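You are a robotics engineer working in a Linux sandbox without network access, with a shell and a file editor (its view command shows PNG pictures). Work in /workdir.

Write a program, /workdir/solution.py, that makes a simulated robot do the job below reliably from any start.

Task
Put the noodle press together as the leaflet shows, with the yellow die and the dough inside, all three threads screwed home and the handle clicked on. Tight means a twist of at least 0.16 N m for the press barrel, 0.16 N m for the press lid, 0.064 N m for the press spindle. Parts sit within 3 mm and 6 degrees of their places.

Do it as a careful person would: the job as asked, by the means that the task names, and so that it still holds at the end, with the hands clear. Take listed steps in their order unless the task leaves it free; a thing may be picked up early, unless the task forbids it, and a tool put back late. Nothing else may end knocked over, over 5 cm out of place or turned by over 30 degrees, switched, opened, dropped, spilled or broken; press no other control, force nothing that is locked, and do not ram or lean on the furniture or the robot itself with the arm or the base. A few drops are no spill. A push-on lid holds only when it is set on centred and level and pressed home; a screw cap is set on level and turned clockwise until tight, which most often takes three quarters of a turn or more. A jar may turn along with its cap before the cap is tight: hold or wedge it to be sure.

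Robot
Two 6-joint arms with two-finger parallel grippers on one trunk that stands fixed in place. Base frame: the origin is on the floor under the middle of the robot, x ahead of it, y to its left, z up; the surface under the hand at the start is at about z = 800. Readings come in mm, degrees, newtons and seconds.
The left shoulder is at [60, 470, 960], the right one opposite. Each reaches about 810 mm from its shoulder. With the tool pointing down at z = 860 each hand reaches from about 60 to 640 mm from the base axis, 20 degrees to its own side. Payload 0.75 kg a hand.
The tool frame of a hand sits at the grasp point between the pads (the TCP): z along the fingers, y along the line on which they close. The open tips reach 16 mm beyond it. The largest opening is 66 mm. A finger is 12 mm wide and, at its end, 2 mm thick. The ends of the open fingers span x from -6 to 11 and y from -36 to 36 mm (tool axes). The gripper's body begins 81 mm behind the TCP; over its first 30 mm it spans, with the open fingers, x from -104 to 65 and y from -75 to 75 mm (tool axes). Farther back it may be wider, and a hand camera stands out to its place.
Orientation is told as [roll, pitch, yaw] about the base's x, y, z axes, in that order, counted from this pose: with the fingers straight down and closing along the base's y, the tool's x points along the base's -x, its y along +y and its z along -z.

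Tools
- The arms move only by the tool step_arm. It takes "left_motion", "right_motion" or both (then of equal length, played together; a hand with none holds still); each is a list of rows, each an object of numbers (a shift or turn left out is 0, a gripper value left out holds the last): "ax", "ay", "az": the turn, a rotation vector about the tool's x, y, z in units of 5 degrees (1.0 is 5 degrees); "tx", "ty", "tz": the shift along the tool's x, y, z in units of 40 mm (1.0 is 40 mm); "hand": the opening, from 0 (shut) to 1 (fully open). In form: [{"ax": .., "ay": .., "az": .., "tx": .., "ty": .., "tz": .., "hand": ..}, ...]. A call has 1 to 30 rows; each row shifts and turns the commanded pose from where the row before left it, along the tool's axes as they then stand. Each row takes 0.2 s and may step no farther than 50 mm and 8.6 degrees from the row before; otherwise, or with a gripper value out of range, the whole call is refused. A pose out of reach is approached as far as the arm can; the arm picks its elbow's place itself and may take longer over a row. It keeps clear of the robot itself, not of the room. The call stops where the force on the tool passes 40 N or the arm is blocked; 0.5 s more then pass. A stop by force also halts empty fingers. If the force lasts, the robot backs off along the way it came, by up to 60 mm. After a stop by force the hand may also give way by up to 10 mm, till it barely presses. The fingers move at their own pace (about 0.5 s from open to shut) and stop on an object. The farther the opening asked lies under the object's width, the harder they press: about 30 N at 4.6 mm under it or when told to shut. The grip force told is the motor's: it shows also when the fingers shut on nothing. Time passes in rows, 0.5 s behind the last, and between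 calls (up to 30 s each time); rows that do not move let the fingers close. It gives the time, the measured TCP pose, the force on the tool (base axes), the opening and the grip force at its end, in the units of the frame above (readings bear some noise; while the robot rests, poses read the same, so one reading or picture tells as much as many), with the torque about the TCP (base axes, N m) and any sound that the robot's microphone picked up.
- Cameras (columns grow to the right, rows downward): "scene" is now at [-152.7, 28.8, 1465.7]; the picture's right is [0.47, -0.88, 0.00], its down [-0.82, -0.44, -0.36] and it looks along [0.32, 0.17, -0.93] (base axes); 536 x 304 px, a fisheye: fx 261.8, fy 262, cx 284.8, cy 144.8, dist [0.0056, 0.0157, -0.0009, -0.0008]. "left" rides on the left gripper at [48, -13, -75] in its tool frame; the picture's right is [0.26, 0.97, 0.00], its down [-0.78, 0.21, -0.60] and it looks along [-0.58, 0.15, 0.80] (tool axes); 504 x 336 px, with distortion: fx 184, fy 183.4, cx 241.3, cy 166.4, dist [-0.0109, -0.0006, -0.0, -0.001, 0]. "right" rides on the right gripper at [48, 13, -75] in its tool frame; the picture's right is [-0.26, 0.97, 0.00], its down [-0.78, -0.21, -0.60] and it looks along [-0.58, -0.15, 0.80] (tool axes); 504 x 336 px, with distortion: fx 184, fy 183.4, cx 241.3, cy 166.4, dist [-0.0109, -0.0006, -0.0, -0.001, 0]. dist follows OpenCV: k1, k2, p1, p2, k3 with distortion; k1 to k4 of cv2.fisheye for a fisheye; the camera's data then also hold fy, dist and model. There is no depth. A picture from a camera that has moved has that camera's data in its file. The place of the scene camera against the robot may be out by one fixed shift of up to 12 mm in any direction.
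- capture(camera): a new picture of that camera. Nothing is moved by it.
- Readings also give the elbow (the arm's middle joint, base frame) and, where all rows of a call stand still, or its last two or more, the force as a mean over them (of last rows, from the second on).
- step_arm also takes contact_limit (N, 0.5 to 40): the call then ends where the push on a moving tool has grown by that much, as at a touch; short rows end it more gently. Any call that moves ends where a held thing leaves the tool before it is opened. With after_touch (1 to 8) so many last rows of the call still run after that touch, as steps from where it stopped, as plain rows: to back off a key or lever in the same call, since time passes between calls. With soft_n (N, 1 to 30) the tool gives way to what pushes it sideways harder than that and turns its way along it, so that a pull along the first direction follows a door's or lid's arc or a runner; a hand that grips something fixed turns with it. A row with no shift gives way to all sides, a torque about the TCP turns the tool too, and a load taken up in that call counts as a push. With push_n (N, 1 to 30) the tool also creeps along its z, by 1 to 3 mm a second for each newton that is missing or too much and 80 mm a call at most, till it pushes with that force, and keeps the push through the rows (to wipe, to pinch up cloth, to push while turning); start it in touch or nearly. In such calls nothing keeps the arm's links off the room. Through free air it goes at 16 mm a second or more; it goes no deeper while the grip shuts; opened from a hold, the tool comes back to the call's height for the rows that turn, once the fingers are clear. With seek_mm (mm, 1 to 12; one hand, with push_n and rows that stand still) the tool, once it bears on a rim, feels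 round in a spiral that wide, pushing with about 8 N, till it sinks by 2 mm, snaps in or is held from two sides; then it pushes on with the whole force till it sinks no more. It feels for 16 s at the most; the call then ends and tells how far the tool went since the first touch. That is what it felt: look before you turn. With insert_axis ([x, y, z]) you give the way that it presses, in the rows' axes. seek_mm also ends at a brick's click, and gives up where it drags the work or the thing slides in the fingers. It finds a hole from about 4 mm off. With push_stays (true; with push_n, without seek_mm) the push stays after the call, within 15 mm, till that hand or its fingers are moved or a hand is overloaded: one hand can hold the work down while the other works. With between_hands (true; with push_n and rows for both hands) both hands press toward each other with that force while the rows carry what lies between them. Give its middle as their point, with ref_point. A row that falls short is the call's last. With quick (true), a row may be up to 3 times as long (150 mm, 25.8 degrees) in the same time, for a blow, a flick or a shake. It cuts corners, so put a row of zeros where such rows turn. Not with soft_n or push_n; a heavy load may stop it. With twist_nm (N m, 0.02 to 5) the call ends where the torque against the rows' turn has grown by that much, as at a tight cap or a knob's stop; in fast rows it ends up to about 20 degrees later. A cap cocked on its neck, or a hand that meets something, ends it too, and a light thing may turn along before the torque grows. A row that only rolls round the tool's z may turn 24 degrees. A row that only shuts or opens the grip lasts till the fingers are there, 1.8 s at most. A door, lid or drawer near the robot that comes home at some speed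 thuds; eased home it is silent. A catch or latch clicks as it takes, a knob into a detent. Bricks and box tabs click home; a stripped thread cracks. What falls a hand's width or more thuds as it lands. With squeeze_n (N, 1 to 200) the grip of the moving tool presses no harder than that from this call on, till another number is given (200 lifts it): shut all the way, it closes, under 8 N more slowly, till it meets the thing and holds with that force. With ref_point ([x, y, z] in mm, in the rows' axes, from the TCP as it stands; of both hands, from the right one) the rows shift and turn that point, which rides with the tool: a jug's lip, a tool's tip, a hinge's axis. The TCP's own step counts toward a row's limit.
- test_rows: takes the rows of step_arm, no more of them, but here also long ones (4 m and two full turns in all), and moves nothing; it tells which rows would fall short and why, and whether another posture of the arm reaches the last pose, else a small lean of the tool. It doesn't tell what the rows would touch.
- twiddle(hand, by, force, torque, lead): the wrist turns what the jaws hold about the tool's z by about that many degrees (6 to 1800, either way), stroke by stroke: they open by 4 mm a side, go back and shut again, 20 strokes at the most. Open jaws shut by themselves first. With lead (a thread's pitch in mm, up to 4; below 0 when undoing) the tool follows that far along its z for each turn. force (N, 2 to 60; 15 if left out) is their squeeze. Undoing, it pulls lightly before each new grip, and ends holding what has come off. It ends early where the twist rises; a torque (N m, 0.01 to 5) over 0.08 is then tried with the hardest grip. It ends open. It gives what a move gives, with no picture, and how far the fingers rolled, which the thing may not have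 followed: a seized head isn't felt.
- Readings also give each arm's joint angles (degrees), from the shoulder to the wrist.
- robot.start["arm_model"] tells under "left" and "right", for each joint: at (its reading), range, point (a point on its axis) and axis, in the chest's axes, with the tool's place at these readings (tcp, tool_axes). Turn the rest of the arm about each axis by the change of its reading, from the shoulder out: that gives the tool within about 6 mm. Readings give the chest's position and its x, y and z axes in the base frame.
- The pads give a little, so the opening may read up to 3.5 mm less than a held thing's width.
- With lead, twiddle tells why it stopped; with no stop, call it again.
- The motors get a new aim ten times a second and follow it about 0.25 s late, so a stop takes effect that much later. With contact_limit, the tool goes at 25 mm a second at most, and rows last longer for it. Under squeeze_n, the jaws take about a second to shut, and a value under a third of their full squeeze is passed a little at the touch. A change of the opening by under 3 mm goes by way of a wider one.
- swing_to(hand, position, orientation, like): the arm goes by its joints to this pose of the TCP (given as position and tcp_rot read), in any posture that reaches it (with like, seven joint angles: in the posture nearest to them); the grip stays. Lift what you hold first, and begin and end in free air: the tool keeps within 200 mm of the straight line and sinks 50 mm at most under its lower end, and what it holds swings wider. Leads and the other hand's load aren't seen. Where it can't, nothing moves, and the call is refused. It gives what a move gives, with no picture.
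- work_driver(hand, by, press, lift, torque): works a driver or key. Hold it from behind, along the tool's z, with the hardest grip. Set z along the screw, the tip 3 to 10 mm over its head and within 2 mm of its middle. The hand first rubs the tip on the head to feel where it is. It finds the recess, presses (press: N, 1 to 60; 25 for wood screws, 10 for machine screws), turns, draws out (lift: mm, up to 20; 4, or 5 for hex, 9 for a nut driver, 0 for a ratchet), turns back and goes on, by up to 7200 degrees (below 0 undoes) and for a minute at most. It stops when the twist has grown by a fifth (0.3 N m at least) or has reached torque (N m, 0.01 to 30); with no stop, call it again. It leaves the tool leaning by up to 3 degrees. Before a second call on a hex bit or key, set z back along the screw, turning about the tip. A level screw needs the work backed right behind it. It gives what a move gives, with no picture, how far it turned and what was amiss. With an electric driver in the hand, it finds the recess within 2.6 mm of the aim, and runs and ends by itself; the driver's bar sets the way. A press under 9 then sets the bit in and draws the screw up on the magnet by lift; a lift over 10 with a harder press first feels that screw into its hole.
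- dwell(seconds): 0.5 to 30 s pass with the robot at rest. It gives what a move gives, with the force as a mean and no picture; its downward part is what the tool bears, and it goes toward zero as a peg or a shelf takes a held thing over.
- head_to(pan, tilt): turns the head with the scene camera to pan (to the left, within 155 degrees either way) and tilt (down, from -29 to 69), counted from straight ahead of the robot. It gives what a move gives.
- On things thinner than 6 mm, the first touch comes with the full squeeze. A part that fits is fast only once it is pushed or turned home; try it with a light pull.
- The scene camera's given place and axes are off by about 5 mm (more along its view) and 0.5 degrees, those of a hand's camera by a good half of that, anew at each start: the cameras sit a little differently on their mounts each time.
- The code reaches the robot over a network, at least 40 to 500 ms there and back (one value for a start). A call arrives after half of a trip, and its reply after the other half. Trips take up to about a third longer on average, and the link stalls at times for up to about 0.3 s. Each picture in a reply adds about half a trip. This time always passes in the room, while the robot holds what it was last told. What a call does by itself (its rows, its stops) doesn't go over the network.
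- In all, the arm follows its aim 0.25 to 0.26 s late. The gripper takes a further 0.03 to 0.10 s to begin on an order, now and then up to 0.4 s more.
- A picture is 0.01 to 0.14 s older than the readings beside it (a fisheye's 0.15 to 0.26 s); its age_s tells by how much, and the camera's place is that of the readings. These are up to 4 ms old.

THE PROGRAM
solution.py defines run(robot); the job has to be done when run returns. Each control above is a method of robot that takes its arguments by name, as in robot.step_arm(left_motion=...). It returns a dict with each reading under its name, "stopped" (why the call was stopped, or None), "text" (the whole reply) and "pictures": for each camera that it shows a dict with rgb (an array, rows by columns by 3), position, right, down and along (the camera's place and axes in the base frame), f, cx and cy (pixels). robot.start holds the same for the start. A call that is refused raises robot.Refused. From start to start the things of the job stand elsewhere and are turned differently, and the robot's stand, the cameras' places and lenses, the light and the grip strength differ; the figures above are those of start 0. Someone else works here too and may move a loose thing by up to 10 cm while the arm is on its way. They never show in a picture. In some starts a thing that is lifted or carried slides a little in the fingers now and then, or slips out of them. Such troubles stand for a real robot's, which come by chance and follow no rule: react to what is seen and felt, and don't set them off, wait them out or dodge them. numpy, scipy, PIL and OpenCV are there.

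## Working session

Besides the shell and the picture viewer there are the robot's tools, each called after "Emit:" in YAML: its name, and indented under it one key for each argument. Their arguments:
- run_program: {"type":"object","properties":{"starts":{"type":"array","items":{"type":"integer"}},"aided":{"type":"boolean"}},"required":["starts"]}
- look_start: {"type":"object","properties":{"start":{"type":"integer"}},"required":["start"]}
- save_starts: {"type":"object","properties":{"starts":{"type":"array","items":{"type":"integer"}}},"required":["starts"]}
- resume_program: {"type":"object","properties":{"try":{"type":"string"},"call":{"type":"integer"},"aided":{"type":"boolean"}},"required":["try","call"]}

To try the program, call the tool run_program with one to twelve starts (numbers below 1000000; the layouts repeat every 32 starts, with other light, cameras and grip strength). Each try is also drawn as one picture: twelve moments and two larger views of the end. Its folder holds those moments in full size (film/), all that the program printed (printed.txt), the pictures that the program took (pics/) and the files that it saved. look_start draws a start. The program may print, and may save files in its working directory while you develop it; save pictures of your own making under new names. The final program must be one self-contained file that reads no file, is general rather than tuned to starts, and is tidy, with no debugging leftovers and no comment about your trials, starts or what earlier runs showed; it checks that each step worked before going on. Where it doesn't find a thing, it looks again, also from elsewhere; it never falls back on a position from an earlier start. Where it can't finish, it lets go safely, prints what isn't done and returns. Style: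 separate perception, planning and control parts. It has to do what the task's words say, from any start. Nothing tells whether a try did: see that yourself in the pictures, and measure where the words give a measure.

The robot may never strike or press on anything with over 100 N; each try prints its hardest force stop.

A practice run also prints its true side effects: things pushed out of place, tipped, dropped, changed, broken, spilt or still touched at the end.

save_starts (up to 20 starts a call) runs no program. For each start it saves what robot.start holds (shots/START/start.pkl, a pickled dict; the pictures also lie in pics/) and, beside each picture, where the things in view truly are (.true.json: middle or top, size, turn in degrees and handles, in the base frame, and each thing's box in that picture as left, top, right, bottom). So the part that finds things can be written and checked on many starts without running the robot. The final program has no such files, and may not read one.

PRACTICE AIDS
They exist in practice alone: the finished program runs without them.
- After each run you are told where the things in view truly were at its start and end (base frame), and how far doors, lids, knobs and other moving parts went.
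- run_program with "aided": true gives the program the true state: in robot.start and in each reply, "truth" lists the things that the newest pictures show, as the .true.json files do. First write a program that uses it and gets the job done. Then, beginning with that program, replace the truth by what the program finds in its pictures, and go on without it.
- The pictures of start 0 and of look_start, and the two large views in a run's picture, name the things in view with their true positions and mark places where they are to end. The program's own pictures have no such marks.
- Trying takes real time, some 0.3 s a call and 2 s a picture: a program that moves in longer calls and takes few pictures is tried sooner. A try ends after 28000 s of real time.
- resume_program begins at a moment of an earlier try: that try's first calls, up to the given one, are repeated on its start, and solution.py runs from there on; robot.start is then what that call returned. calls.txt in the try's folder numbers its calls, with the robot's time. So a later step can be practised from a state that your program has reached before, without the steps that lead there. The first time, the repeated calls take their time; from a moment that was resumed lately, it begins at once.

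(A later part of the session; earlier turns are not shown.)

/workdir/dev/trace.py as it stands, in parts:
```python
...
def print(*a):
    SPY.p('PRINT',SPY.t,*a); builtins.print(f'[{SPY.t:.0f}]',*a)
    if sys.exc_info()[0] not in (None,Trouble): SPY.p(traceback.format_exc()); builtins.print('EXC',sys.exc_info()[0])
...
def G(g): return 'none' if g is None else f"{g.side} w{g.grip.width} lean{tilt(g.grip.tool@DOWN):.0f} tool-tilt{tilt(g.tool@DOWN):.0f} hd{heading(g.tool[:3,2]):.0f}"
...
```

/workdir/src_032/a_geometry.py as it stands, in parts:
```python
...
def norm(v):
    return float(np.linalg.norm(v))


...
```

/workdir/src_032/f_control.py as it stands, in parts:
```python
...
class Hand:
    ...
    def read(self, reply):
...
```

```bash
cd /workdir; cat src/d_scene.py src/b_models.py
```

```text
# ======================================================================================
# Perception: what stands where
# ======================================================================================

def tiles(xs, ys, step, level=COUNTER + BOARD / 2):
    """The middles of the squares that cover a stretch of the counter."""
    return [np.array([x, y, level]) for x in np.arange(*xs, step) + step / 2 for y in np.arange(*ys, step) + step / 2]


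def find_large(view, part, centres, reach, screens=()):
    """The best fit of a large upright thing in a single view."""
    fits = [refine([view], part.solids, fit.pose, (15, 15, 5, 0.7, 0.7, 5), (6, 4, 3, 2, 1, 0.8), screens)
            for fit in distinct(part, search(view, part, centres, reach, screens), 3, 1)]
    return max(fits, key=lambda fit: fit.score, default=Fit(np.eye(4)))


def levelled(part, where):
    """A pose made truly upright if it is nearly so."""
    return about(apply(where, Z * 0.8 * part.height), swing(where[:3, 2], Z)) @ where if tilt(where) < 5.5 else where


def settled(part, where, views, screens):
    """A fitted pose with the right end up, for the parts whose ends look much alike."""
    if part is BARREL and tilt(where) > 60 and thread_on_top(views, where, screens) < 0:
        where = part.upended(where)
    if part in (BARREL, DOUGH) and tilt(where) > 110:
        where = part.upended(where)
    return levelled(part, where)


def refit_held(view, part, tool, held, screens):
    """The fit of a part between the fingers, where it may have slid or swung; its pose is in the tool's frame."""
    solids, fits = placed(part.solids, inv(PINCH) @ held), []
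    for slid in [np.eye(4)] + [shift(z=down) @ turn(Y, swung) for down in (0, 7) for swung in (0, -14, 14, -32, 32)][1:]:
        fits.append(refine([view], solids, tool @ PINCH @ slid, (2.5, 0.6, 2.5, 1.5, 4, 1.5), (3, 2, 1.5, 1, 0.8), screens))
        if fits[0].score > part.sure + 0.1:
            break
    best = max(fits, key=lambda fit: fit.score * (1 if fit is fits[0] else 0.8))
    return Fit(inv(tool) @ best.pose @ inv(PINCH) @ held, best.score, best.share)


class Ground:
    """A map of the counter from the hands' views: where it is bare or plain, and where its front edge runs."""
    CELL = 4.0
    XS, YS = np.arange(132, 780, CELL), np.arange(-520, 760, CELL)

    def __init__(self, views, screens, stand):
        self.cells = np.stack(np.meshgrid(self.XS, self.YS, [COUNTER + 3], indexing="ij"), -1)[:, :, 0]
        lights, edges = [], []
        for view in views:
            light, uv = blur(view.rgb.max(2).astype(np.float32), 0.7), view.project(self.cells)
            hidden = (sample(view.covered(view.screens + screens), uv) > 0) | ((uv < 0) | (uv > view.size - 1)).any(-1)
            hidden |= (self.cells - view.eye) @ view.camera[:3, 2] < 20
            lights.append(np.ma.array(sample(light / np.percentile(light, 97), uv), mask=hidden))
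            steep = np.linalg.norm(np.dstack(gradients(blur(view.lab, 0.7))), axis=2)
            edges.append(np.ma.array(cv2.dilate(sample(steep, uv), np.ones((3, 3))), mask=hidden))
        lights = np.ma.stack(lights)
        middling = np.ma.median(lights, 0)
        known = np.float32(~np.ma.getmaskarray(middling))
        filled = np.where(known, middling.filled(0), (blur(middling.filled(0) * known, 4) + 1e-3) / (blur(known, 4) + 1e-3))
        self.bright = cv2.morphologyEx(np.uint8(filled > 0.5), cv2.MORPH_OPEN, np.ones((3, 3)))

        darkening = np.ma.log((lights[:, :-2] + 0.05) / (lights[:, 2:] + 0.05))[:, :, np.abs(self.YS - 100) < 400]
        ahead = self.XS[1:-1]
        darkening = np.ma.median(np.ma.hstack(darkening), 1).filled(0) * (BASE_FRONT + 10 < ahead) * (ahead < stand[0, 3] - 50)
        self.edge = ahead[darkening.argmax()] if darkening.max() > 0.15 else BASE_FRONT + 10
        self.bright[self.XS < self.edge + 8] = 0
        self.plain = np.ma.median(np.ma.stack(edges), 0).filled(np.inf) < 5

    def renew(self, later):
        """Takes over from a later map what has become plain."""
        self.bright[later.plain] = later.bright[later.plain]
        self.plain |= later.plain

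    @property
    def rooms(self):
        return self._extents(self.bright == 0) - self._extents(self.bright)

    def _extents(self, mask):
        """For each cell, how far the mask reaches round it."""
        return self.CELL * cv2.distanceTransform(np.pad(np.uint8(mask), 1), cv2.DIST_L2, 5)[1:-1, 1:-1]

    def level_spots(self, radius):
        """Places on the counter or on a board that are plain that far round."""
        ahead = self.cells[..., 0]
        spots = np.dstack([self.cells[..., :2], COUNTER + BOARD * self.bright])
        wanted = (self._extents(self.plain) > radius) & (ahead > max(self.edge + 35, BASE_FRONT + 60)) & (ahead < self.edge + 360)
        return spots[::3, ::3][wanted[::3, ::3]]

    def _at(self, image, points):
        return image[tuple(np.clip(np.round((points[..., k] - steps[0]) / self.CELL).astype(int), 0, len(steps) - 1)
                           for k, steps in enumerate((self.XS, self.YS)))]

    def room(self, points, overhang=0.0):
        """How far the bare counter reaches round the points; below zero on a board or over the edge."""
        return np.minimum(self._at(self.rooms, points), points[..., 0] - self.edge + overhang)

    def floor(self, points, part, where):
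        """The height of the floor under the points, judged by a part that rests on it or on a board."""
        on_board = self._at(self.bright, apply(where, part.skin)).mean() > 0.6 and not 8 < tilt(where) < 70
        return part.lowest(where) + BOARD * self._at(self.bright, points) * (not on_board)


class Scene:
    """What is known of the things on the counter."""
    DOUBT = 0.04        # a thing seen from afar may score that much less

    def __init__(self, calibration):
        self.calibration = calibration
        self.places = {}        # loose things: their poses
        self.fitted = {}        # parts on the press: their poses in the stand's frame
        self.fast = []          # those of them that are screwed home
        self.misses = []        # parts that a close look did not find, and where
        self.ground = None

    @property
    def stand(self):
        return self.calibration.stand()

    def landmark(self):
        """The stand and what is fast on it, in the stand's frame."""
        return STAND.solids + [solid for part in self.fast for solid in placed(part.solids, self.fitted[part])]

    def others(self, *without):
        """The solids of all things but the landmark."""
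        poses = {**self.places, **{part: self.stand @ where for part, where in self.fitted.items() if part not in self.fast}}
        return [solid for part, where in poses.items() if part not in without for solid in placed(part.solids, where)]

    def things(self, *without):
        return placed(self.landmark(), self.stand) + self.others(*without)

    def obstacles(self, *without):
        """What to keep clear of on the way: the things, what lies low on the counter, and what stands at its back."""
        if self.ground is None:
            return self.things(*without) + [box(0, 1500, -1500, 1500, 0, COUNTER + 112)]
        return self.things(*without) + [box(0, 1500, -1500, 1500, 0, COUNTER + 28),
                                        box(self.ground.edge + 470, 1500, -1500, 1500, 0, COUNTER + 300)]

    def find_press(self, view, carried):
        """The fit of the landmark in a view; the search widens till it is found."""
        stand, landmark, screens, fits = self.stand, self.landmark(), self.others() + carried, []
        for guess in (lambda: stand, lambda: search_stand(view, STAND.solids, stand, 36),
                      lambda: find_large(view, STAND, [stand[:3, 3]], 120, carried).pose):
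            where = guess()
            fits.append(refine([view], landmark, where @ turn(Z, 180 * (where[:3, 0] @ stand[:3, 0] < 0)), screens=screens))
            if fits[-1].score > STAND.sure + 0.15:
                break
        return max(fits, key=lambda fit: fit.score)

    def track(self, part, view, where):
        """Where a part that is being screwed on stands now, or None."""
        screens = placed(self.landmark(), self.stand)
        fit = refine([view], part.solids, where, (4, 4, 3, 0.7, 0.7, 10), (5, 3, 2, 1.5, 1, 0.8), screens)
        return pose(levelled(part, fit.pose)[:3, 3], where) if fit.score > 0.3 else None

    def find_on_press(self, step, view, seat):
        """The fit of a part that was set on, in the stand's frame; seat is the stand's pose in that view."""
        part, spin = step.part, pose(rotation=self.fitted[step.part])
        screens = placed(self.landmark(), seat) + self.others(*self.fitted)
        levels = [step.home] if step.inside else np.linspace(step.home, step.rim, int((step.rim - step.home) / 7) + 2)
        fits = [refine([view], part.solids, seat @ shift(z=level) @ spin, (1.5, 1.5, 4, 3, 3, 10), (3, 2, 1.5, 1, 0.8), screens)
                for level in levels]
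        best = max(fits, key=lambda fit: fit.score)
        return Fit(inv(seat) @ best.pose, best.score, best.share)

    def take_stock(self, parts, searched, views):
        for part in parts:
            fit = self.find(part, searched, views)
            if fit.score > part.sure - self.DOUBT:
                self.places[part] = settled(part, fit.pose, views, self.things(part))

    def find(self, part, searched, views):
        """Looks for a part all over the counter: the searched views name places, and all views judge them."""
        screens, tried, best = self.things(part), [], Fit(np.eye(4))
        for view in searched:
            size = 180 if view.fisheye else 120
            centres = tiles((self.ground.edge - 10, self.ground.edge + 440), (-460, 660), size) + [apply(self.stand, 70 * Z)]
            centres = np.array(centres)[view.shows(np.array(centres)) | view.fisheye]
            fits = search(view, part, centres, size / 2, screens) if len(centres) else []
            first = len(tried)
            for fit in fits:
                middle = part.middle(fit.pose)
                if len(tried) >= first + (5 if view.fisheye else 3) or fit.score < 0.4 * fits[0].score:
                    break
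                missed = sum(other is part and norm((middle - place)[:2]) < 30 for other, place in self.misses)
                if missed > 1 or any(norm(middle - other) < 40 for other in tried):
                    continue
                tried.append(middle)
                seeing = witnesses(part, fit.pose, views, screens)
                if len(seeing) > 1:
                    fit = examine(part, seeing, np.r_[middle[:2], part.lowest(fit.pose)], 30, screens, slack=3)
                    if fit.score > best.score and self.possible(part, fit.pose):
                        best = fit
                    if best.score > part.sure + 0.12:
                        return best
            if best.score > part.sure - self.DOUBT:
                break
        return best

    def possible(self, part, where):
        """Whether the part could be there: not sunk into the counter or into another thing, and not in the air."""
        middle, height = part.middle(where)[None], part.lowest(where) - COUNTER
        on_stand = (np.abs(apply(inv(self.stand), middle)[0, :2]) < [90, 48]).all()
        return -16 < height < (300 if on_stand else 38) and all(solid.distance(middle)[0] > 0 for solid in self.things(part))


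# ======================================================================================
# Models of the things and of the robot
# ======================================================================================

COUNTER = 800.0
BOARD = 10.0        # the thickness of the boards
DOWN = pose(rotation=np.diag([-1.0, 1.0, -1.0]))
PINCH = shift(1, 0, 11)     # where the fingertips bear, in the tool's frame
SIDEWAYS = pose(rotation=np.array([Y, Z, X]).T)
LEG = [(-72, 0), (72, 0), (72, 8), (30, 62), (-30, 62), (-72, 8)]


@dataclass(frozen=True, eq=False)
class Grip:
    """A way to hold a part: the tool's pose in the part's frame, and the width between the fingers."""
    tool: np.ndarray
    width: float
    cost: float


def grips(height, width, leans, rise=0.0, frame=np.eye(4), cost=0.0):
    """Grips across the axis at a height, the tool leaning from the axis.

    A leaning grip sits higher by rise, and its tips reach past the axis so that the part cannot squirt out.
    """
    past = min(width / 9, (width - 22) / 4)
    return [Grip(frame @ shift(np.sign(lean) * past * ramp(abs(lean), 0, 45), 0, height + rise * ramp(abs(lean), 0, 45))
                 @ turn(Y, -lean) @ DOWN @ inv(PINCH), width, cost + abs(lean) / 90 + 0.4 * (lean < 0)) for lean in leans]


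@dataclass(frozen=True, eq=False)
class Part:
    """A thing on the counter. It stands on z = 0; a part of the press has its axis along z, the way it goes in."""
    name: str
    solids: list
    sure: float             # the score from which a fit to the pictures is believed
    tilts: tuple = (0,)     # at which it may come to rest
    turns: float = 0.0      # the range of turns about its axis that look different
    grips: list = ()        # the first is the plain one from above

    @cached_property
    def skin(self):
        return np.vstack([solid.skin(max(7, solid.ball[1] / 8)) for solid in self.solids])

    @cached_property
    def height(self):
        return self.skin[:, 2].max()

    def middle(self, where):
        return apply(where, Z * self.height / 2)

    def upended(self, where):
        return where @ shift(z=self.height) @ turn(X, 180)

    def lowest(self, where):
        return apply(where, self.skin)[:, 2].min()

    def resting(self, tilted, bearing=0.0):
        """The pose in which it rests on z = 0 with its middle over the origin."""
        where = turn(Z, bearing) @ turn(X, tilted) @ shift(z=-self.height / 2)
        return shift(z=-self.lowest(where)) @ where

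    @cached_property
    def postures(self):
        """Resting poses, close enough together to find any other from."""
        radius = np.linalg.norm(self.skin - Z * self.height / 2, axis=1).max()
        found = []
        for angle in self.tilts:
            span = 360 if angle % 180 else self.turns
            count = np.radians(span) * radius / 9 * (1 if self.turns else np.sin(np.radians(angle)))
            bearings = np.linspace(-span / 2, span / 2, max(1, round(count)), endpoint=False)
            found += [self.resting(angle, bearing) for bearing in bearings]
        return found


LEANS = (0, 15, 30, 40, 50, 60, -15, -30, -45)
STEEP = (75, 90, -60, -90)
BACKWARDS = (110, 125, 140, -115, -135)

STAND = Part("stand", [Solid("red", 62, 70, polygon=rounded_rectangle(85, 40, 12)),
                       Solid("red", 69.6, 83.6, polygon=LEG, frame=SIDEWAYS, ribs=True),
                       Solid("red", -83.6, -69.6, polygon=LEG, frame=SIDEWAYS, ribs=True),
                       Solid("steel", 70, 82, 21.7, bore=16.1)],
             0.55, turns=180, grips=grips(79.5, 43.4, (0, 15, 30), rise=3))
PLATE_RIM = STAND.solids[0].edges(np.zeros(3), 25)[0]
DIE = Part("die", [Solid("yellow", 0, 6.8, 15.2), Solid("yellow", 6.8, 15.5, 22, fillet=0.2)],
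           0.55, (0, 24, 90, 156, 180), grips=grips(14.5, 44, LEANS) + grips(12, 44, STEEP + BACKWARDS))
BARREL = Part("barrel", [Solid("steel", 0, 89, 25.5, bore=22.6), Solid("steel", 89, 100.3, 25.5, bore=22.6)],
              0.5, (0, 12, 90), grips=grips(78, 51.2, LEANS[:6] + STEEP, rise=-14) + grips(36, 51.2, BACKWARDS)
              + grips(78, 51.2, LEANS[6:], rise=-14, cost=2))       # with these the camera looks into the bore
DOUGH = Part("dough", [Solid("beige", 0, 49.3, 20.4, fillet=2.7)],
             0.45, (0, 22, 48, 70, 90), grips=grips(43, 41, LEANS + STEEP, rise=-4))
PISTON = Part("piston", [Solid("black", 0, 10.7, 22.3, fillet=0.2), Solid("black", 10.7, 23, 11.3, fillet=0.5)],
              0.4, (0, 21, 90, 138, 180),
              grips=grips(20, 22, LEANS, rise=2.5) + grips(7, 44, STEEP + BACKWARDS + (45, -45), cost=1))
LID = Part("lid", [Solid("red", 0, 17.3, 29.1), Solid("red", 17.3, 31.6, 12.6, bore=6.7)],
           0.45, (0, 15, 90, 140, 180),
           grips=grips(27.5, 26, LEANS, rise=3) + grips(10, 59.2, STEEP + BACKWARDS + (45, -45), cost=1))
SPINDLE = Part("spindle", [Solid("steel", 0, 63, 5.8), Solid("steel", 63, 78.5, 12.5), Solid("steel", 78.5, 92, 4.9)],
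               0.36, (0, 84), grips=grips(69, 26, (0, 15, 30, -7, -50, 45, 60) + STEEP + BACKWARDS, rise=1.5)
               + grips(69, 26, (-15, -30, -40), rise=1.5, cost=3))     # with these the collar hides the foot from the camera
HANDLE = Part("handle", [Solid("black", 0, 31.6, 11.8, fillet=0.5),
                         Solid("brown", -56.5, 56.5, 7.8, frame=shift(z=24) @ SIDEWAYS, fillet=3.5)],
              0.38, (0, 90, 180), turns=180,
              grips=grips(20, 24, LEANS + BACKWARDS, rise=2) + [
                  grip for roll, flip in product((-35, 35, -90, 90, -145, 145, 180), (0, 180))
                  for grip in grips(2, 16, (0, 30), frame=shift(26, 0, 24) @ turn(X, roll) @ turn(Z, flip), cost=1.5)])
PARTS = (DIE, LID, HANDLE, BARREL, DOUGH, PISTON, SPINDLE)      # the plainest to see first

LEAFLET = Part("leaflet", [Solid("white", -210, 210, polygon=face, frame=turn(Z, -90) @ SIDEWAYS, ribs=True)
                           for face in (rectangle(-96, 96, 0, 1), [(-96, 0), (-95, 0), (39, 265), (38, 265)])],
               0.4, turns=30)
HOLDER = Part("holder", [Solid("white", 0, 30, 12, bore=6)], 0.3)


@dataclass(frozen=True)
class Thread:
    """How a part is screwed on."""
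    pitch: float
    binding: float          # the twist (N m) at which running it down ends
    tight: float            # the twist to which it is then tightened
    wrench: Grip            # the grip for that


@dataclass(frozen=True)
class Step:
    """A step of the leaflet. Levels are those of the part's foot over the counter."""
    part: Part
    rim: float              # where it may first touch the press
    rest: float             # where it rests once it is set on
    home: float             # where it ends
    leeway: float           # by how much it may be higher than rest and still count as set on
    thread: Thread = None

    @property
    def inside(self):
        """Whether the part goes into the barrel."""
        return self.rim - self.rest > 20

    @property
    def hover(self):
        """The level at which it is lined up; a part that goes inside is hard to tell from the barrel's mouth near it."""
        return self.rim + (36 if self.inside else 20)

    @property
    def telling(self):
        """Whether the level at which the part lands tells that it has gone on; if not, it has to be seen centred."""
        return self.rest + self.leeway < self.rim

    def has_gone_on(self, where, attempt):
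        """Whether a part in the hand may be let go at that pose on the press; the fingers may keep it from going all the way."""
        centred = norm(where[:2, 3]) < 1.3 + 0.3 * attempt * (not self.telling)
        if where[2, 3] < self.rest + self.leeway:
            return self.telling or centred
        return attempt > 1 and centred and not self.inside and where[2, 3] < self.rim - 0.7

    def holds(self, fit):
        """Whether a fit in the stand's frame shows the part set on: centred, upright and low enough."""
        middle = self.part.middle(fit.pose)
        return (fit.score > 0.25 and norm(middle[:2]) < 4 and tilt(fit.pose) < 8
                and self.home - 5 < fit.pose[2, 3] < self.rest + min(self.leeway, 5) + 1)


STEPS = (Step(DIE, 82, 76, 76, 3),
         Step(BARREL, 92, 79, 70, 4, Thread(3, 0.22, 0.35, BARREL.grips[0])),
         Step(DOUGH, 170, 92, 92, 60),
         Step(PISTON, 170, 142, 142, 20),
         Step(LID, 170, 167, 158, 3, Thread(3, 0.18, 0.35, grips(10, 59.2, [0])[0])),
         Step(SPINDLE, 189, 187, 167, 4.5, Thread(5, 0.1, 0.16, SPINDLE.grips[0])),
         Step(HANDLE, 259, 248, 245, 5))
HANDHOLDS = {STAND: STAND.grips, BARREL: grips(28, 51.2, (0, 15, 30, 45, 60), frame=shift(z=70))}      # for sliding the press

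MAX_OPENING = 66.0

# One finger in the tool's frame, with y counted from its inner face, and the rest of the gripper.
FINGER = [Hull([(8, 0.3, 17.5), (-2, 0.1, 17), (8, 2.3, 16), (-2, 2.3, 16), (17, 24, -30), (18, 4, -30),
                (-26, 6.5, -50), (-22, 22, -50), (17, 30, -50), (18, 6, -50)]),
          Hull([(17, 4, -30), (17, 24, -30), (25, 5, -39), (25, 25, -39), (29, 6, -47), (29, 26, -47),
                (29, 6, -56), (29, 26, -56), (24, 8, -80), (24, 30, -80), (-25, 6.5, -50), (-22, 26, -50),
                (-18, 10, -80), (-18, 30, -80)])]
PALM = [box(-32, 30, -75, 75, -115, -78), box(-108, -32, -24, 24, -148, -90), box(30, 68, -28, 28, -115, -70),
        box(-30, 45, -35, 35, -215, -115)]
# The three edges of a finger that its camera sees against the room.
FINGER_EDGES = [((6.0, 0.4, 17.5), (0.1, 0.2, 17.0), 6), ((-3.4, 0.5, 12.8), (-18.7, 4.7, -30.0), 24),
                ((8.6, 1.9, 14.9), (12.4, 12.5, -6.1), 16)]
BASE_FRONT = 182.0
TRUNK = [box(-300, 125, -560, 560, 700, 900), box(-300, BASE_FRONT, -620, 620, 700, 815)]
MIRROR = np.diag([1.0, -1.0, 1.0, 1.0])


def fingers(opening):
    one = placed(FINGER, shift(y=max(opening, 0) / 2))
    return one + placed(one, MIRROR)


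class Arm:
    """Kinematics of one arm as its motors tell them."""

    def __init__(self, side, start):
        model = start["arm_model"][side]
        points = np.array(model["point"]) + start["chest position"]
        self.shoulder, elbow, wrist = points[1], points[3], points[5]
        self.upper, self.fore = norm(elbow - self.shoulder), norm(wrist - elbow)
        self.hand = norm(np.array(model["tcp"]) + start["chest position"] - wrist)
        self.mirror = np.sign(model["axis"][0][2])
        forward = rot(Z * self.mirror * model["at"][0])[:, 0]
        upper = elbow - self.shoulder
        self.crank = np.degrees(np.arctan2(upper @ forward, upper[2])) - model["at"][1]
        self.low, self.high = np.delete(np.array(model["range"]), 2, axis=0).T

    def links(self, q):
        """The elbow, the wrist and the tool's pose."""
        base = rot(Z * self.mirror * q[0])
        elbow = self.shoulder + base @ rot(Y * (q[1] + self.crank))[:, 2] * self.upper
        fore = base @ rot(Y * (q[1] + q[2]))
        wrist = elbow + fore[:, 2] * self.fore
        tool = fore @ rot(Z * self.mirror * q[3]) @ rot(Y * q[4]) @ rot(Z * self.mirror * q[5])
        return elbow, wrist, pose(wrist + tool[:, 2] * self.hand, tool)

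    def forward(self, q):
        return self.links(q)[2]

    def inverse(self, tool):
        """Joint angles with the elbow up and the forearm least rolled; None beyond the arm's length."""
        wrist = tool[:3, 3] - tool[:3, 2] * self.hand - self.shoulder
        span = norm(wrist)
        if not 120 < span < self.upper + self.fore - 0.5:
            return None
        base = heading(wrist)
        raised = np.degrees(np.arccos((self.upper ** 2 + span ** 2 - self.fore ** 2) / (2 * self.upper * span)))
        bent = np.degrees(np.arccos((span ** 2 - self.upper ** 2 - self.fore ** 2) / (2 * self.upper * self.fore)))
        shoulder, elbow = angle_between(wrist, Z) - raised - self.crank, bent + self.crank
        rest = (rot(Z * base) @ rot(Y * (shoulder + elbow))).T @ tool[:3, :3]
        roll, pitch, spin = heading(rest[:, 2]), angle_between(rest[:, 2], Z), heading([-rest[2, 0], rest[2, 1]])
        if abs(roll) > 90 and pitch < 60:
            roll, pitch, spin = wrap(roll + 180), -pitch, wrap(spin + 180)
        return np.array([self.mirror * base, shoulder, elbow, self.mirror * roll, pitch, self.mirror * spin])

    def room(self, q):
        """How far the joints are from their ends and the elbow from being stretched."""
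        return min((q - self.low).min(), (self.high - q).min(), q[2] - self.crank - 12)

    def loads(self, q):
        """Rough torques of the arm's weight on the shoulder and the elbow (N m)."""
        elbow, wrist, tool = self.links(q)
        ahead = rot(Z * self.mirror * q[0])[:, 0]
        masses = np.array([0.8, 0.8, 0.9]) * 9.81e-3
        levers = np.array([(self.shoulder + elbow) / 2, (elbow + wrist) / 2, wrist + 80 * tool[:3, 2]]) @ ahead
        return np.array([masses @ (levers - self.shoulder @ ahead), masses[1:] @ (levers[1:] - elbow @ ahead)])
```

```bash
cd /workdir; sed -n '/> screw lid/,/PRINT/p' runs/032_start68/log.txt | cut -c1-330 | head -60
```

```text
> screw lid t=583.1 cpu=114
  #294 585.3 step {'left_mo': 1} [338.4, 95.1, 1038.1] [1.0, 47.1, -119.0] F [0.3, -1.5, 0.6] T [-0.02, 0.02, -0.03] o 43.7 0.0  
route 3 
  #295 592.6 step {'left_mo': 30} [428.1, 127.4, 1062.2] [0.4, -4.7, 63.7] F [2.0, -1.4, -0.9] T [-0.01, -0.03, 0.02] o 43.7 0.1  
  #296 593.9 step {'left_mo': 3} [432.0, 130.2, 1064.3] [0.1, -2.2, 75.6] F [3.2, -2.7, 1.8] T [0.06, 0.04, 0.0] o 43.7 0.1  
  #297 capture left 76
find_press s0.79 sh0.57 d[-0.3 -0.1 -1.  -0.5  0.1 -0.2] at[358.5 129.1] y-89.5 T[360 133 841] t0 y-89 z0 
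  #298 597.0 step {'left_mo': 9} [363.2, 132.2, 1051.1] [-1.3, -1.9, 74.8] F [4.6, -5.9, 1.2] T [0.05, 0.08, 0.0] o 43.7 0.0  
  #299 capture left 77
find_press s0.79 sh0.31 d[-0.4 -0.2  0.6 -0.1 -0.3  0.2] at[358.4 129.3] y-89.7 T[360 133 841] t0 y-89 z0 
  #300 598.5 step {'left_mo': 2} [362.6, 131.3, 1038.8] [-1.5, -1.7, 74.8] F [4.6, -3.6, 1.1] T [0.15, 0.08, 0.0] o 43.7 0.2  
  #301 599.4 step {'left_mo': 1} [359.9, 131.9, 1030.9] [-1.0, -1.7, 74.8] F [3.8, -2.9, 1.5] T [0.11, 0.04, 0.0] o 43.7 0.0  
  #302 601.6 step {'left_mo': 6, 'contact': 6} [361.9, 130.9, 1013.0] [-1.2, -2.2, 74.8] F [1.1, -1.6, 1.9] T [0.04, 0.1, -0.02] o 43.7 0.0  
  #303 602.7 step {'left_mo': 2, 'contact': 6} [360.7, 131.9, 1006.5] [-1.2, -2.0, 74.7] F [3.6, -3.8, 1.3] T [0.11, 0.06, -0.06] o 43.7 0.0  
  #304 604.0 step {'left_mo': 1, 'contact': 6} [361.1, 131.1, 1005.5] [-1.3, -1.7, 74.6] F [-1.0, 0.5, -0.2] T [-0.03, -0.11, 0.01] o 43.7 0.1  
approach True [ 0.4  0.1 -0.7  0.2  0.2  0. ] 
  #305 capture left 78
track lid d[ 0.2 -1.   1.3] T[360 133 983] t0 y-155 z167 
  #306 605.1 step {'left_mo': 1} [362.4, 130.3, 1008.5] [-1.1, -1.8, 74.7] F [-3.3, 3.0, -1.6] T [-0.1, -0.04, -0.02] o 43.7 0.0  
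  #307 606.0 step {'left_mo': 1} [361.9, 131.3, 1004.2] [-1.0, -2.1, 74.6] F [3.6, -3.7, 1.1] T [0.11, 0.07, 0.02] o 43.7 0.0  
  #308 606.9 step {'left_mo': 1} [360.9, 130.0, 1005.4] [-1.2, -2.0, 74.6] F [0.1, -1.3, -1.4] T [-0.12, -0.07, -0.04] o 43.7 0.1  
  #309 608.4 step {'left_mo': 1} [360.8, 129.2, 1006.1] [-1.2, -1.8, 74.7] F [1.8, -2.4, 0.1] T [-0.07, -0.08, -0.02] o 23.9 32.7  
  #310 615.6 step {'left_mo': 30, 'twist_n': 0.18} [358.1, 126.7, 1008.5] [-0.8, 1.8, -177.5] F [0.3, -1.4, 0.5] T [0.06, 0.07, 0.03] o 23.2 32.9  
  #311 616.7 step {'left_mo': 1} [359.2, 127.6, 1008.5] [-0.8, 1.8, -177.7] F [2.2, -1.9, 1.0] T [0.07, 0.08, 0.0] o 44.3 0.1  
  #312 619.5 step {'left_mo': 11} [360.0, 128.9, 1007.9] [-1.6, -1.5, 74.1] F [-1.5, 1.1, -1.4] T [-0.09, -0.05, 0.02] o 44.3 0.0  {'heard': 'thud, thud'}
  #313 capture left 79
track LOST 
PRINT 619.5 lid: it is not between the fingers
```

```bash
cd /workdir; python3 dev/sh.py 032_start68 75 76 77 78 79 raw >/dev/null 2>&1; sed -n '/> set_on lid/,/> screw lid/p' runs/032_start68/log.txt | cut -c1-230 | tail -32; ls runs/032_start68; ls runs/032_start68/film
```

```text
> set_on lid t=562.7 cpu=112
route 3 
  #281 570.2 step {'left_mo': 30} [355.3, 122.6, 1073.5] [2.9, 46.8, -117.8] F [2.7, -6.7, 0.7] T [-0.06, -0.01, -0.09] o 24.8 33.2  
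  #282 571.9 step {'left_mo': 5} [355.9, 121.9, 1032.9] [2.4, 47.1, -118.5] F [2.8, -6.0, 0.4] T [0.14, 0.0, 0.11] o 24.8 33.2  
  #283 capture left 72
refit_held lid s0.89 sh0.68 d[-0.1  0.3  0.1  0.8  0.4 -0. ] [ 358.1  129.4 1007.4] t1 T[ 360  133 1008] t1 y-156 z192 
find_press s0.79 sh0.24 d[ 0.5 -0.2 -0.6  0.3  0.1  0.3] at[358.4 129.5] y-89.6 T[360 133 841] t0 y-89 z0 
sight rel[ -0.2  -0.  192.1] t0.7 
  #284 573.8 step {'left_mo': 3} [356.1, 121.1, 1023.6] [1.9, 46.7, -118.5] F [0.4, -0.2, -0.2] T [0.1, -0.02, 0.08] o 24.8 33.0  
  #285 capture left 73
refit_held lid s0.88 sh0.70 d[-0.3 -0.2 -0.1 -0.3  0.5 -0. ] [357.9 128.6 997.8] t0 T[360 132 998] t0 y-156 z183 
find_press s0.84 sh0.24 d[ 0.7 -0.7 -0.7  0.1  0.4  0.4] at[358.4 129.4] y-89.5 T[360 133 841] t0 y-89 z0 
sight rel[  0.1   0.2 182.6] t0.2 
lowest_level 167 
  #286 575.3 step {'left_mo': 2} [356.3, 121.1, 1013.8] [1.8, 46.7, -118.6] F [0.5, -0.8, -0.1] T [0.08, -0.01, 0.1] o 24.8 33.0  
  #287 577.0 step {'left_mo': 5, 'contact': 4} [356.7, 121.2, 1007.9] [2.0, 46.8, -118.4] F [-1.1, 2.0, 0.4] T [-0.02, -0.08, -0.04] o 24.8 32.9 stopped in row 5 (left hand): the force on the tool changed by as much as was asked; 
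  #288 578.1 step {'left_mo': 2} [356.7, 121.1, 1007.8] [1.8, 47.0, -118.4] F [-0.9, -0.1, 8.4] T [0.07, -0.01, 0.09] o 24.8 33.5  
  #289 578.9 step {'left_mo': 1} [356.8, 121.1, 1007.8] [1.8, 47.0, -118.5] F [-0.3, 1.2, 4.8] T [-0.1, -0.09, 0.01] o 24.8 32.4  
bears True z1003.3 
lower 167.1 (to 161) miss[0.8 0.5] touch[359.1 129.8 996.3] 
  #290 capture left 74
refit_held lid s0.88 sh0.68 d[ 0.2 -0.2  0.1 -0.4 -0.5  0. ] [358.  129.1 982.3] t0 T[360 132 983] t0 y-155 z167 
find_press s0.83 sh0.26 d[ 0.6 -0.  -1.  -0.1  0.5  0. ] at[358.1 129.2] y-89.5 T[360 133 841] t0 y-89 z0 
sight rel[ -0.6  -0.2 167.3] t0.2 
> release 
  #291 581.6 step {'left_mo': 1} [356.7, 121.1, 1007.9] [1.8, 47.0, -118.5] F [-0.8, 1.4, -1.0] T [-0.02, 0.01, -0.03] o 31.6 0.0  
  #292 583.1 step {'left_mo': 4} [338.4, 95.2, 1038.1] [1.0, 47.1, -119.0] F [-2.3, 6.0, -1.1] T [-0.08, 0.02, -0.07] o 31.6 0.0  
  #293 capture left 75
find_press s0.82 sh0.42 d[-0.4  0.4  0.5  0.1 -0.2 -0.1] at[358.1 129. ] y-89.5 T[360 133 841] t0 y-89 z0 
find_on_press lid s0.84 sh0.85 [  0.5   0.6 165.8] t1.4 T[360 133 983] t0 y-155 z167 
> screw lid t=583.1 cpu=114
cal.pkl
calls.txt
film
film.png
log.txt
pics
printed.txt
shots.pkl
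solution.py
00_0s.png
01_45s.png
02_151s.png
03_247s.png
04_385s.png
05_604s.png
06_890s.png
07_1042s.png
08_1195s.png
09_1357s.png
10_1662s.png
11_1900s.png
```

View /workdir/dev/m.png

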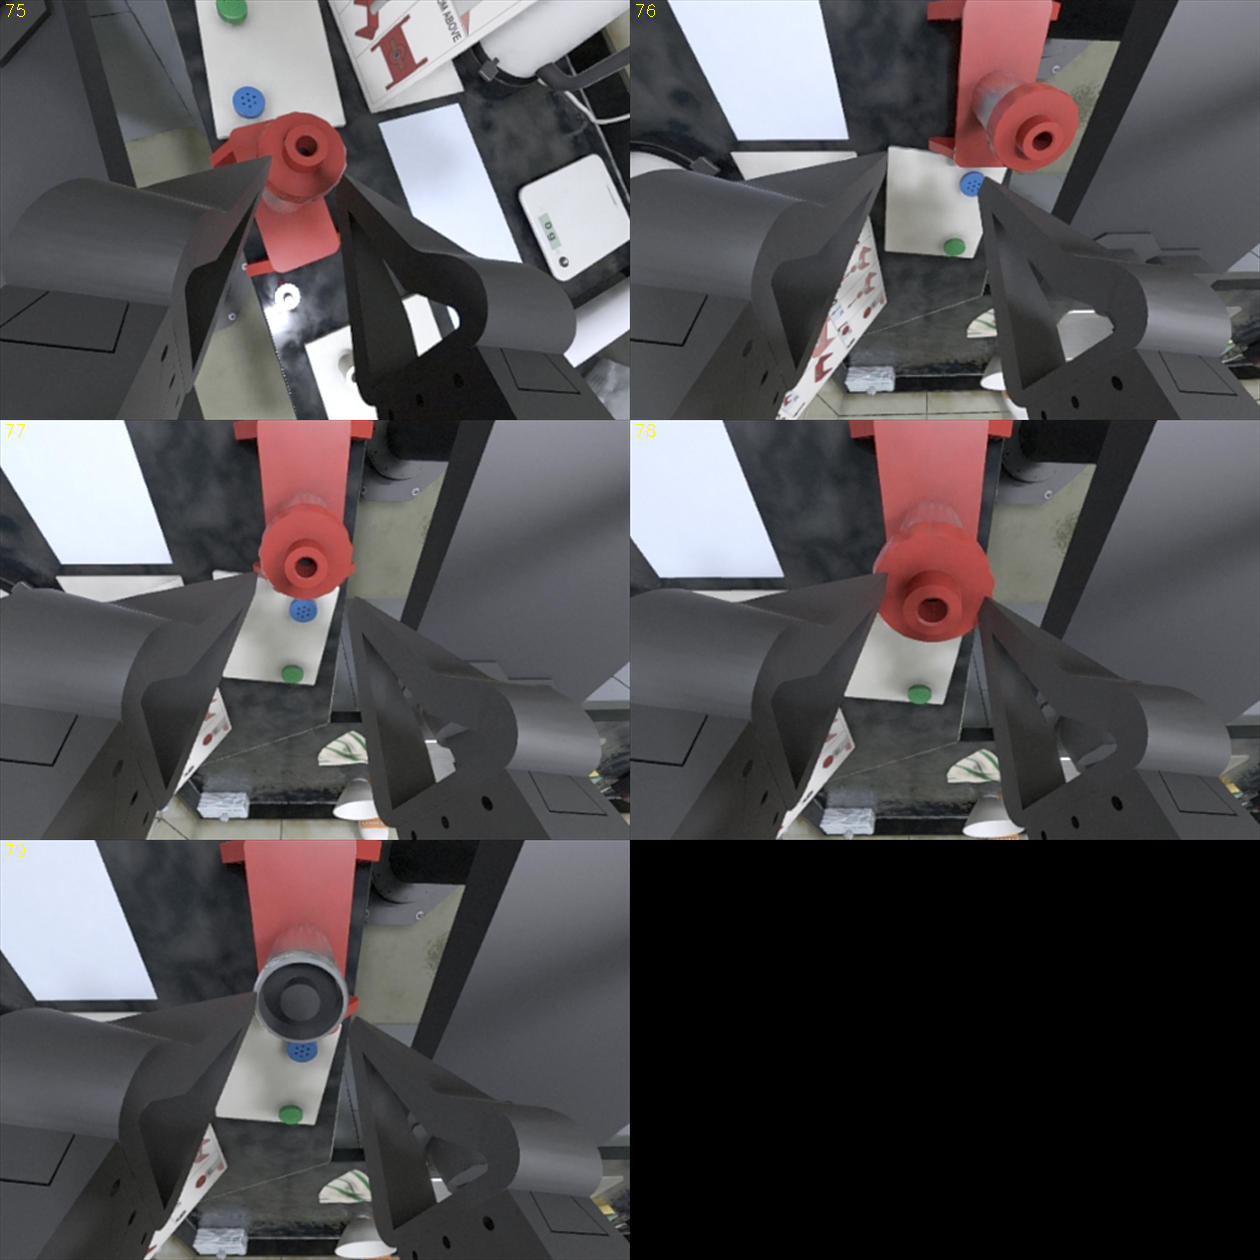

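```bash
cd /workdir
cat > dev/st.py <<'E'
import re,glob,sys,numpy as np
rows=[]
for f in sorted(glob.glob('/workdir/runs/03[0-9]_start*/log.txt')):
    L=open(f).read().split('\n'); part=None; prev=None; k=0
    for l in L:
        m=re.match(r'> screw (\w+)',l)
        if m: part=m.group(1); k=0
        m=re.match(r"\s+#(\d+) [\d.]+ step (\{.*?\}) \[(.*?)\] \[(.*?)\] F \[(.*?)\] T \[(.*?)\] o ([\d.]+)",l)
        if m:
            p=np.array(eval(m.group(3))); F=np.array(eval(m.group(5)))
            if 'twist' in m.group(2) and prev is not None:
                rows.append((part,k,p-prev[0],prev[1],F,'stopped' in l,f.split('/')[-2],m.group(1),'0.35' in m.group(2) or '0.16' in m.group(2))); k+=1
            prev=(p,F)
for part in ('barrel','lid','spindle'):
    for first in (1,0):
        r=[x for x in rows if x[0]==part and (x[1]==0)==first and not x[5] and not x[8]]
        d=np.array([x[2] for x in r]); F=np.array([x[3] for x in r]); G=np.array([x[4] for x in r])
        print(part,'first' if first else 'later',len(r),'dz pct',np.percentile(d[:,2],[0,5,25,50,75,95,100]).round(1),'dxy',np.percentile(np.linalg.norm(d[:,:2],axis=1),[50,95,100]).round(1),'Fz0',np.percentile(F[:,2],[5,50,95]).round(1),'Fz1',np.percentile(G[:,2],[5,50,95]).round(1),'corr',np.corrcoef(d[:,2],F[:,2])[0,1].round(2))
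for x in rows:
    if x[1]==0 and x[2][2]>-0.3 and not x[5]: print(x[0],x[2].round(1),x[3],x[4],x[6],x[7])
E
python3 dev/st.py
```

```text
barrel first 43 dz pct [-2.9 -2.7 -2.3 -1.9 -1.  -0.   0.8] dxy [1.1 2.6 3.4] Fz0 [-1.7  0.6  7.9] Fz1 [-0.5  3.   9.6] corr -0.42
barrel later 183 dz pct [-6.1 -2.5 -1.9 -1.3  0.   1.2  1.9] dxy [1.2 3.3 6.8] Fz0 [-1.4  0.1  3.1] Fz1 [-2.   0.6  8.3] corr -0.22
lid first 34 dz pct [-2.8 -2.4 -2.2 -1.9 -1.5  0.1  2.4] dxy [1.5 4.4 6.1] Fz0 [-0.8  0.1  3.4] Fz1 [-3.7  0.4  6.9] corr -0.17
lid later 103 dz pct [-3.9 -2.5 -2.1 -2.  -1.7 -1.3 -0.7] dxy [1.4 4.7 8.6] Fz0 [-1.3  0.2  4.9] Fz1 [-2.9  0.4  7.4] corr -0.4
spindle first 31 dz pct [-3.8 -3.6 -3.4 -3.1 -2.8 -1.4 -0.6] dxy [0.9 2.2 3.3] Fz0 [-0.4  0.4  3.4] Fz1 [-5.3 -0.1  4.8] corr -0.33
spindle later 128 dz pct [-5.1 -3.8 -3.5 -3.3 -3.1 -2.6 -1.4] dxy [1.3 3.3 9.1] Fz0 [-2.8  0.2  4. ] Fz1 [-3.7  0.1  7.5] corr -0.13
barrel [ 0.4  2.6 -0.3] [ 0.5 -0.9 -1.8] [-2.5  1.8  0.2] 031_start30 445
lid [1.2 1.2 1.9] [-0.1 -0.8  0.1] [ 1.6 -1.7 -0.3] 032_start66 263
lid [-2.7 -2.5  2.4] [ 1.8 -2.4  0.1] [ 0.3 -1.4  0.5] 032_start68 310
barrel [-0.5 -0.8 -0.1] [ 3.  -2.5  0.4] [ 2. -1.  1.] 032_start73 145
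barrel [-0.6 -0.8  0.1] [-3.7  5.8 -0.1] [-1.9  0.2  4.7] 032_start73 323
barrel [ 0.5 -1.   0. ] [-4.8  3.8  0.3] [-2.8  2.9  9.2] 032_start73 659
barrel [-0.6 -0.4  0.8] [ 2.5 -1.5  0.5] [ 2.1 -3.8 -0.5] 032_start73 750
```

```bash
cd /workdir; sed -n '/> screw lid/,/> fetch\|> make_room/p' runs/032_start66/log.txt | cut -c1-200 | sed -n '8,44p'
```

```text
  #254 capture left 73
find_press s0.83 sh0.46 d[ 0.1  0.1 -0.  -0.3 -0.1  0.3] at[385.3 116.6] y84.7 T[382 120 841] t0 y-95 z0 
  #255 527.4 step {'left_mo': 2} [385.1, 123.4, 1035.9] [1.5, -0.9, 84.1] F [4.4, -4.8, 1.7] T [0.04, 0.06, 0.01] o 44.3 0.0  
  #256 528.2 step {'left_mo': 1} [384.5, 123.7, 1027.5] [1.2, -0.6, 84.1] F [5.5, -5.6, 2.7] T [0.03, 0.05, -0.05] o 44.3 0.0  
  #257 530.3 step {'left_mo': 5, 'contact': 6} [382.9, 123.2, 1013.0] [1.4, -1.1, 83.8] F [0.4, -1.3, 2.1] T [0.1, 0.03, 0.0] o 44.3 0.1  
  #258 531.6 step {'left_mo': 3, 'contact': 6} [384.4, 123.7, 1006.0] [1.3, -1.1, 83.8] F [-0.2, -1.6, 0.9] T [0.09, 0.04, 0.04] o 44.3 0.2  
  #259 532.9 step {'left_mo': 2, 'contact': 6} [384.7, 122.9, 1002.8] [1.4, -0.7, 84.1] F [4.0, -4.4, 1.2] T [0.08, 0.03, 0.0] o 44.3 0.1  
approach True [ 0.4 -0.7  0.2  0.   0.2 -0.2] 
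  #260 capture left 74
track lid d[-0.7 -0.3  2. ] T[382 120 983] t0 y9 z167 
  #261 534.1 step {'left_mo': 1} [383.1, 122.9, 1005.6] [1.7, -0.8, 83.9] F [-0.2, -0.5, -2.6] T [-0.02, -0.1, 0.02] o 44.3 0.1  
  #262 535.2 step {'left_mo': 1} [383.0, 122.5, 1006.1] [1.6, -0.8, 83.9] F [-0.1, -0.8, 0.1] T [-0.06, -0.03, -0.02] o 23.5 28.1  
  #263 541.8 step {'left_mo': 30, 'twist_n': 0.18} [384.2, 123.7, 1008.0] [-1.2, -1.1, -167.8] F [1.6, -1.7, -0.3] T [0.09, 0.03, 0.01] o 23.5 28.5  
  #264 542.9 step {'left_mo': 1} [383.9, 123.0, 1008.1] [-0.9, -1.3, -168.3] F [1.1, -1.3, 1.4] T [0.09, 0.05, 0.0] o 44.3 0.0  
  #265 545.8 step {'left_mo': 11} [383.6, 121.9, 1006.4] [1.1, -0.5, 83.2] F [0.6, -0.3, -0.9] T [-0.06, -0.06, 0.0] o 44.3 0.1  
  #266 capture left 75
track lid d[-0.1  0.1  2.3] T[382 120 983] t0 y123 z167 
  #267 547.0 step {'left_mo': 1} [383.2, 122.6, 1002.3] [1.8, -1.1, 84.0] F [-2.9, 3.2, -1.1] T [-0.06, -0.05, -0.04] o 44.3 0.0  
  #268 547.9 step {'left_mo': 1} [384.4, 122.9, 1002.7] [1.6, -0.9, 84.1] F [5.0, -4.4, 0.7] T [0.07, 0.06, 0.01] o 44.3 0.1  
  #269 548.9 step {'left_mo': 1} [383.3, 124.2, 1005.1] [1.6, -1.0, 84.0] F [1.7, -2.6, -0.7] T [-0.07, -0.04, -0.01] o 44.3 0.1  
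  #270 550.4 step {'left_mo': 1} [383.6, 124.9, 1005.5] [1.4, -1.3, 84.0] F [2.5, -1.4, 0.4] T [-0.12, -0.06, 0.02] o 24.8 27.3  
  #271 557.1 step {'left_mo': 30, 'twist_n': 0.18} [379.1, 121.4, 1003.5] [-1.4, -1.0, -168.1] F [0.7, -0.8, 0.3] T [-0.2, -0.06, 0.01] o 24.8 27.9  
  #272 558.2 step {'left_mo': 1} [381.0, 123.5, 1003.6] [-1.4, -1.0, -168.1] F [2.2, -2.5, 0.5] T [0.0, 0.01, 0.03] o 44.0 0.1  
  #273 561.0 step {'left_mo': 11} [380.6, 124.6, 1003.6] [1.5, -1.1, 82.8] F [1.7, -1.4, 0.2] T [0.05, -0.06, 0.0] o 44.0 0.1  
  #274 capture left 76
track lid d[-3.7 -1.4 -0.1] T[378 118 981] t0 y-130 z165 
  #275 562.2 step {'left_mo': 1} [381.7, 120.4, 1002.3] [1.5, -0.7, 84.4] F [-2.9, 3.7, -0.6] T [0.03, -0.03, -0.04] o 44.0 0.0  
  #276 563.1 step {'left_mo': 1} [380.7, 121.0, 1000.6] [1.4, -0.9, 84.1] F [4.1, -4.9, 1.5] T [0.03, 0.07, 0.03] o 44.0 0.0  
  #277 564.0 step {'left_mo': 1} [379.5, 121.8, 1002.8] [1.2, -0.8, 83.7] F [4.7, -4.4, 1.2] T [-0.08, -0.04, 0.03] o 44.0 0.1  
  #278 565.9 step {'left_mo': 1} [379.7, 123.3, 1002.7] [1.2, -0.9, 83.8] F [5.3, -5.7, -0.1] T [0.0, 0.15, -0.04] o 24.6 28.2  
  #279 572.6 step {'left_mo': 30, 'twist_n': 0.18} [372.1, 119.3, 1001.2] [-1.7, -1.4, -168.2] F [-1.9, 1.1, -0.5] T [0.12, 0.02, 0.06] o 23.5 24.7  
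  #280 573.6 step {'left_mo': 1} [375.2, 122.3, 1001.3] [-1.8, -1.1, -168.1] F [-1.3, 1.1, -1.8] T [-0.08, 0.0, -0.01] o 44.3 0.0  
  #281 576.5 step {'left_mo': 11} [377.1, 121.6, 1001.9] [1.4, -0.9, 82.2] F [3.2, -4.4, 2.0] T [0.04, -0.02, -0.02] o 44.3 0.1  
  #282 capture left 77
track lid d[-6.7 -2.4  0.1] T[372 116 979] t0 y-9 z163 
  #283 578.0 step {'left_mo': 2} [375.0, 119.7, 1002.1] [1.4, -0.8, 84.0] F [1.6, -2.0, 0.6] T [0.08, 0.08, -0.01] o 44.3 0.0  
  #284 578.9 step {'left_mo': 1} [373.4, 118.4, 1001.3] [1.4, -0.8, 83.9] F [4.1, -3.8, 0.8] T [0.08, 0.09, -0.03] o 44.3 0.0  
```

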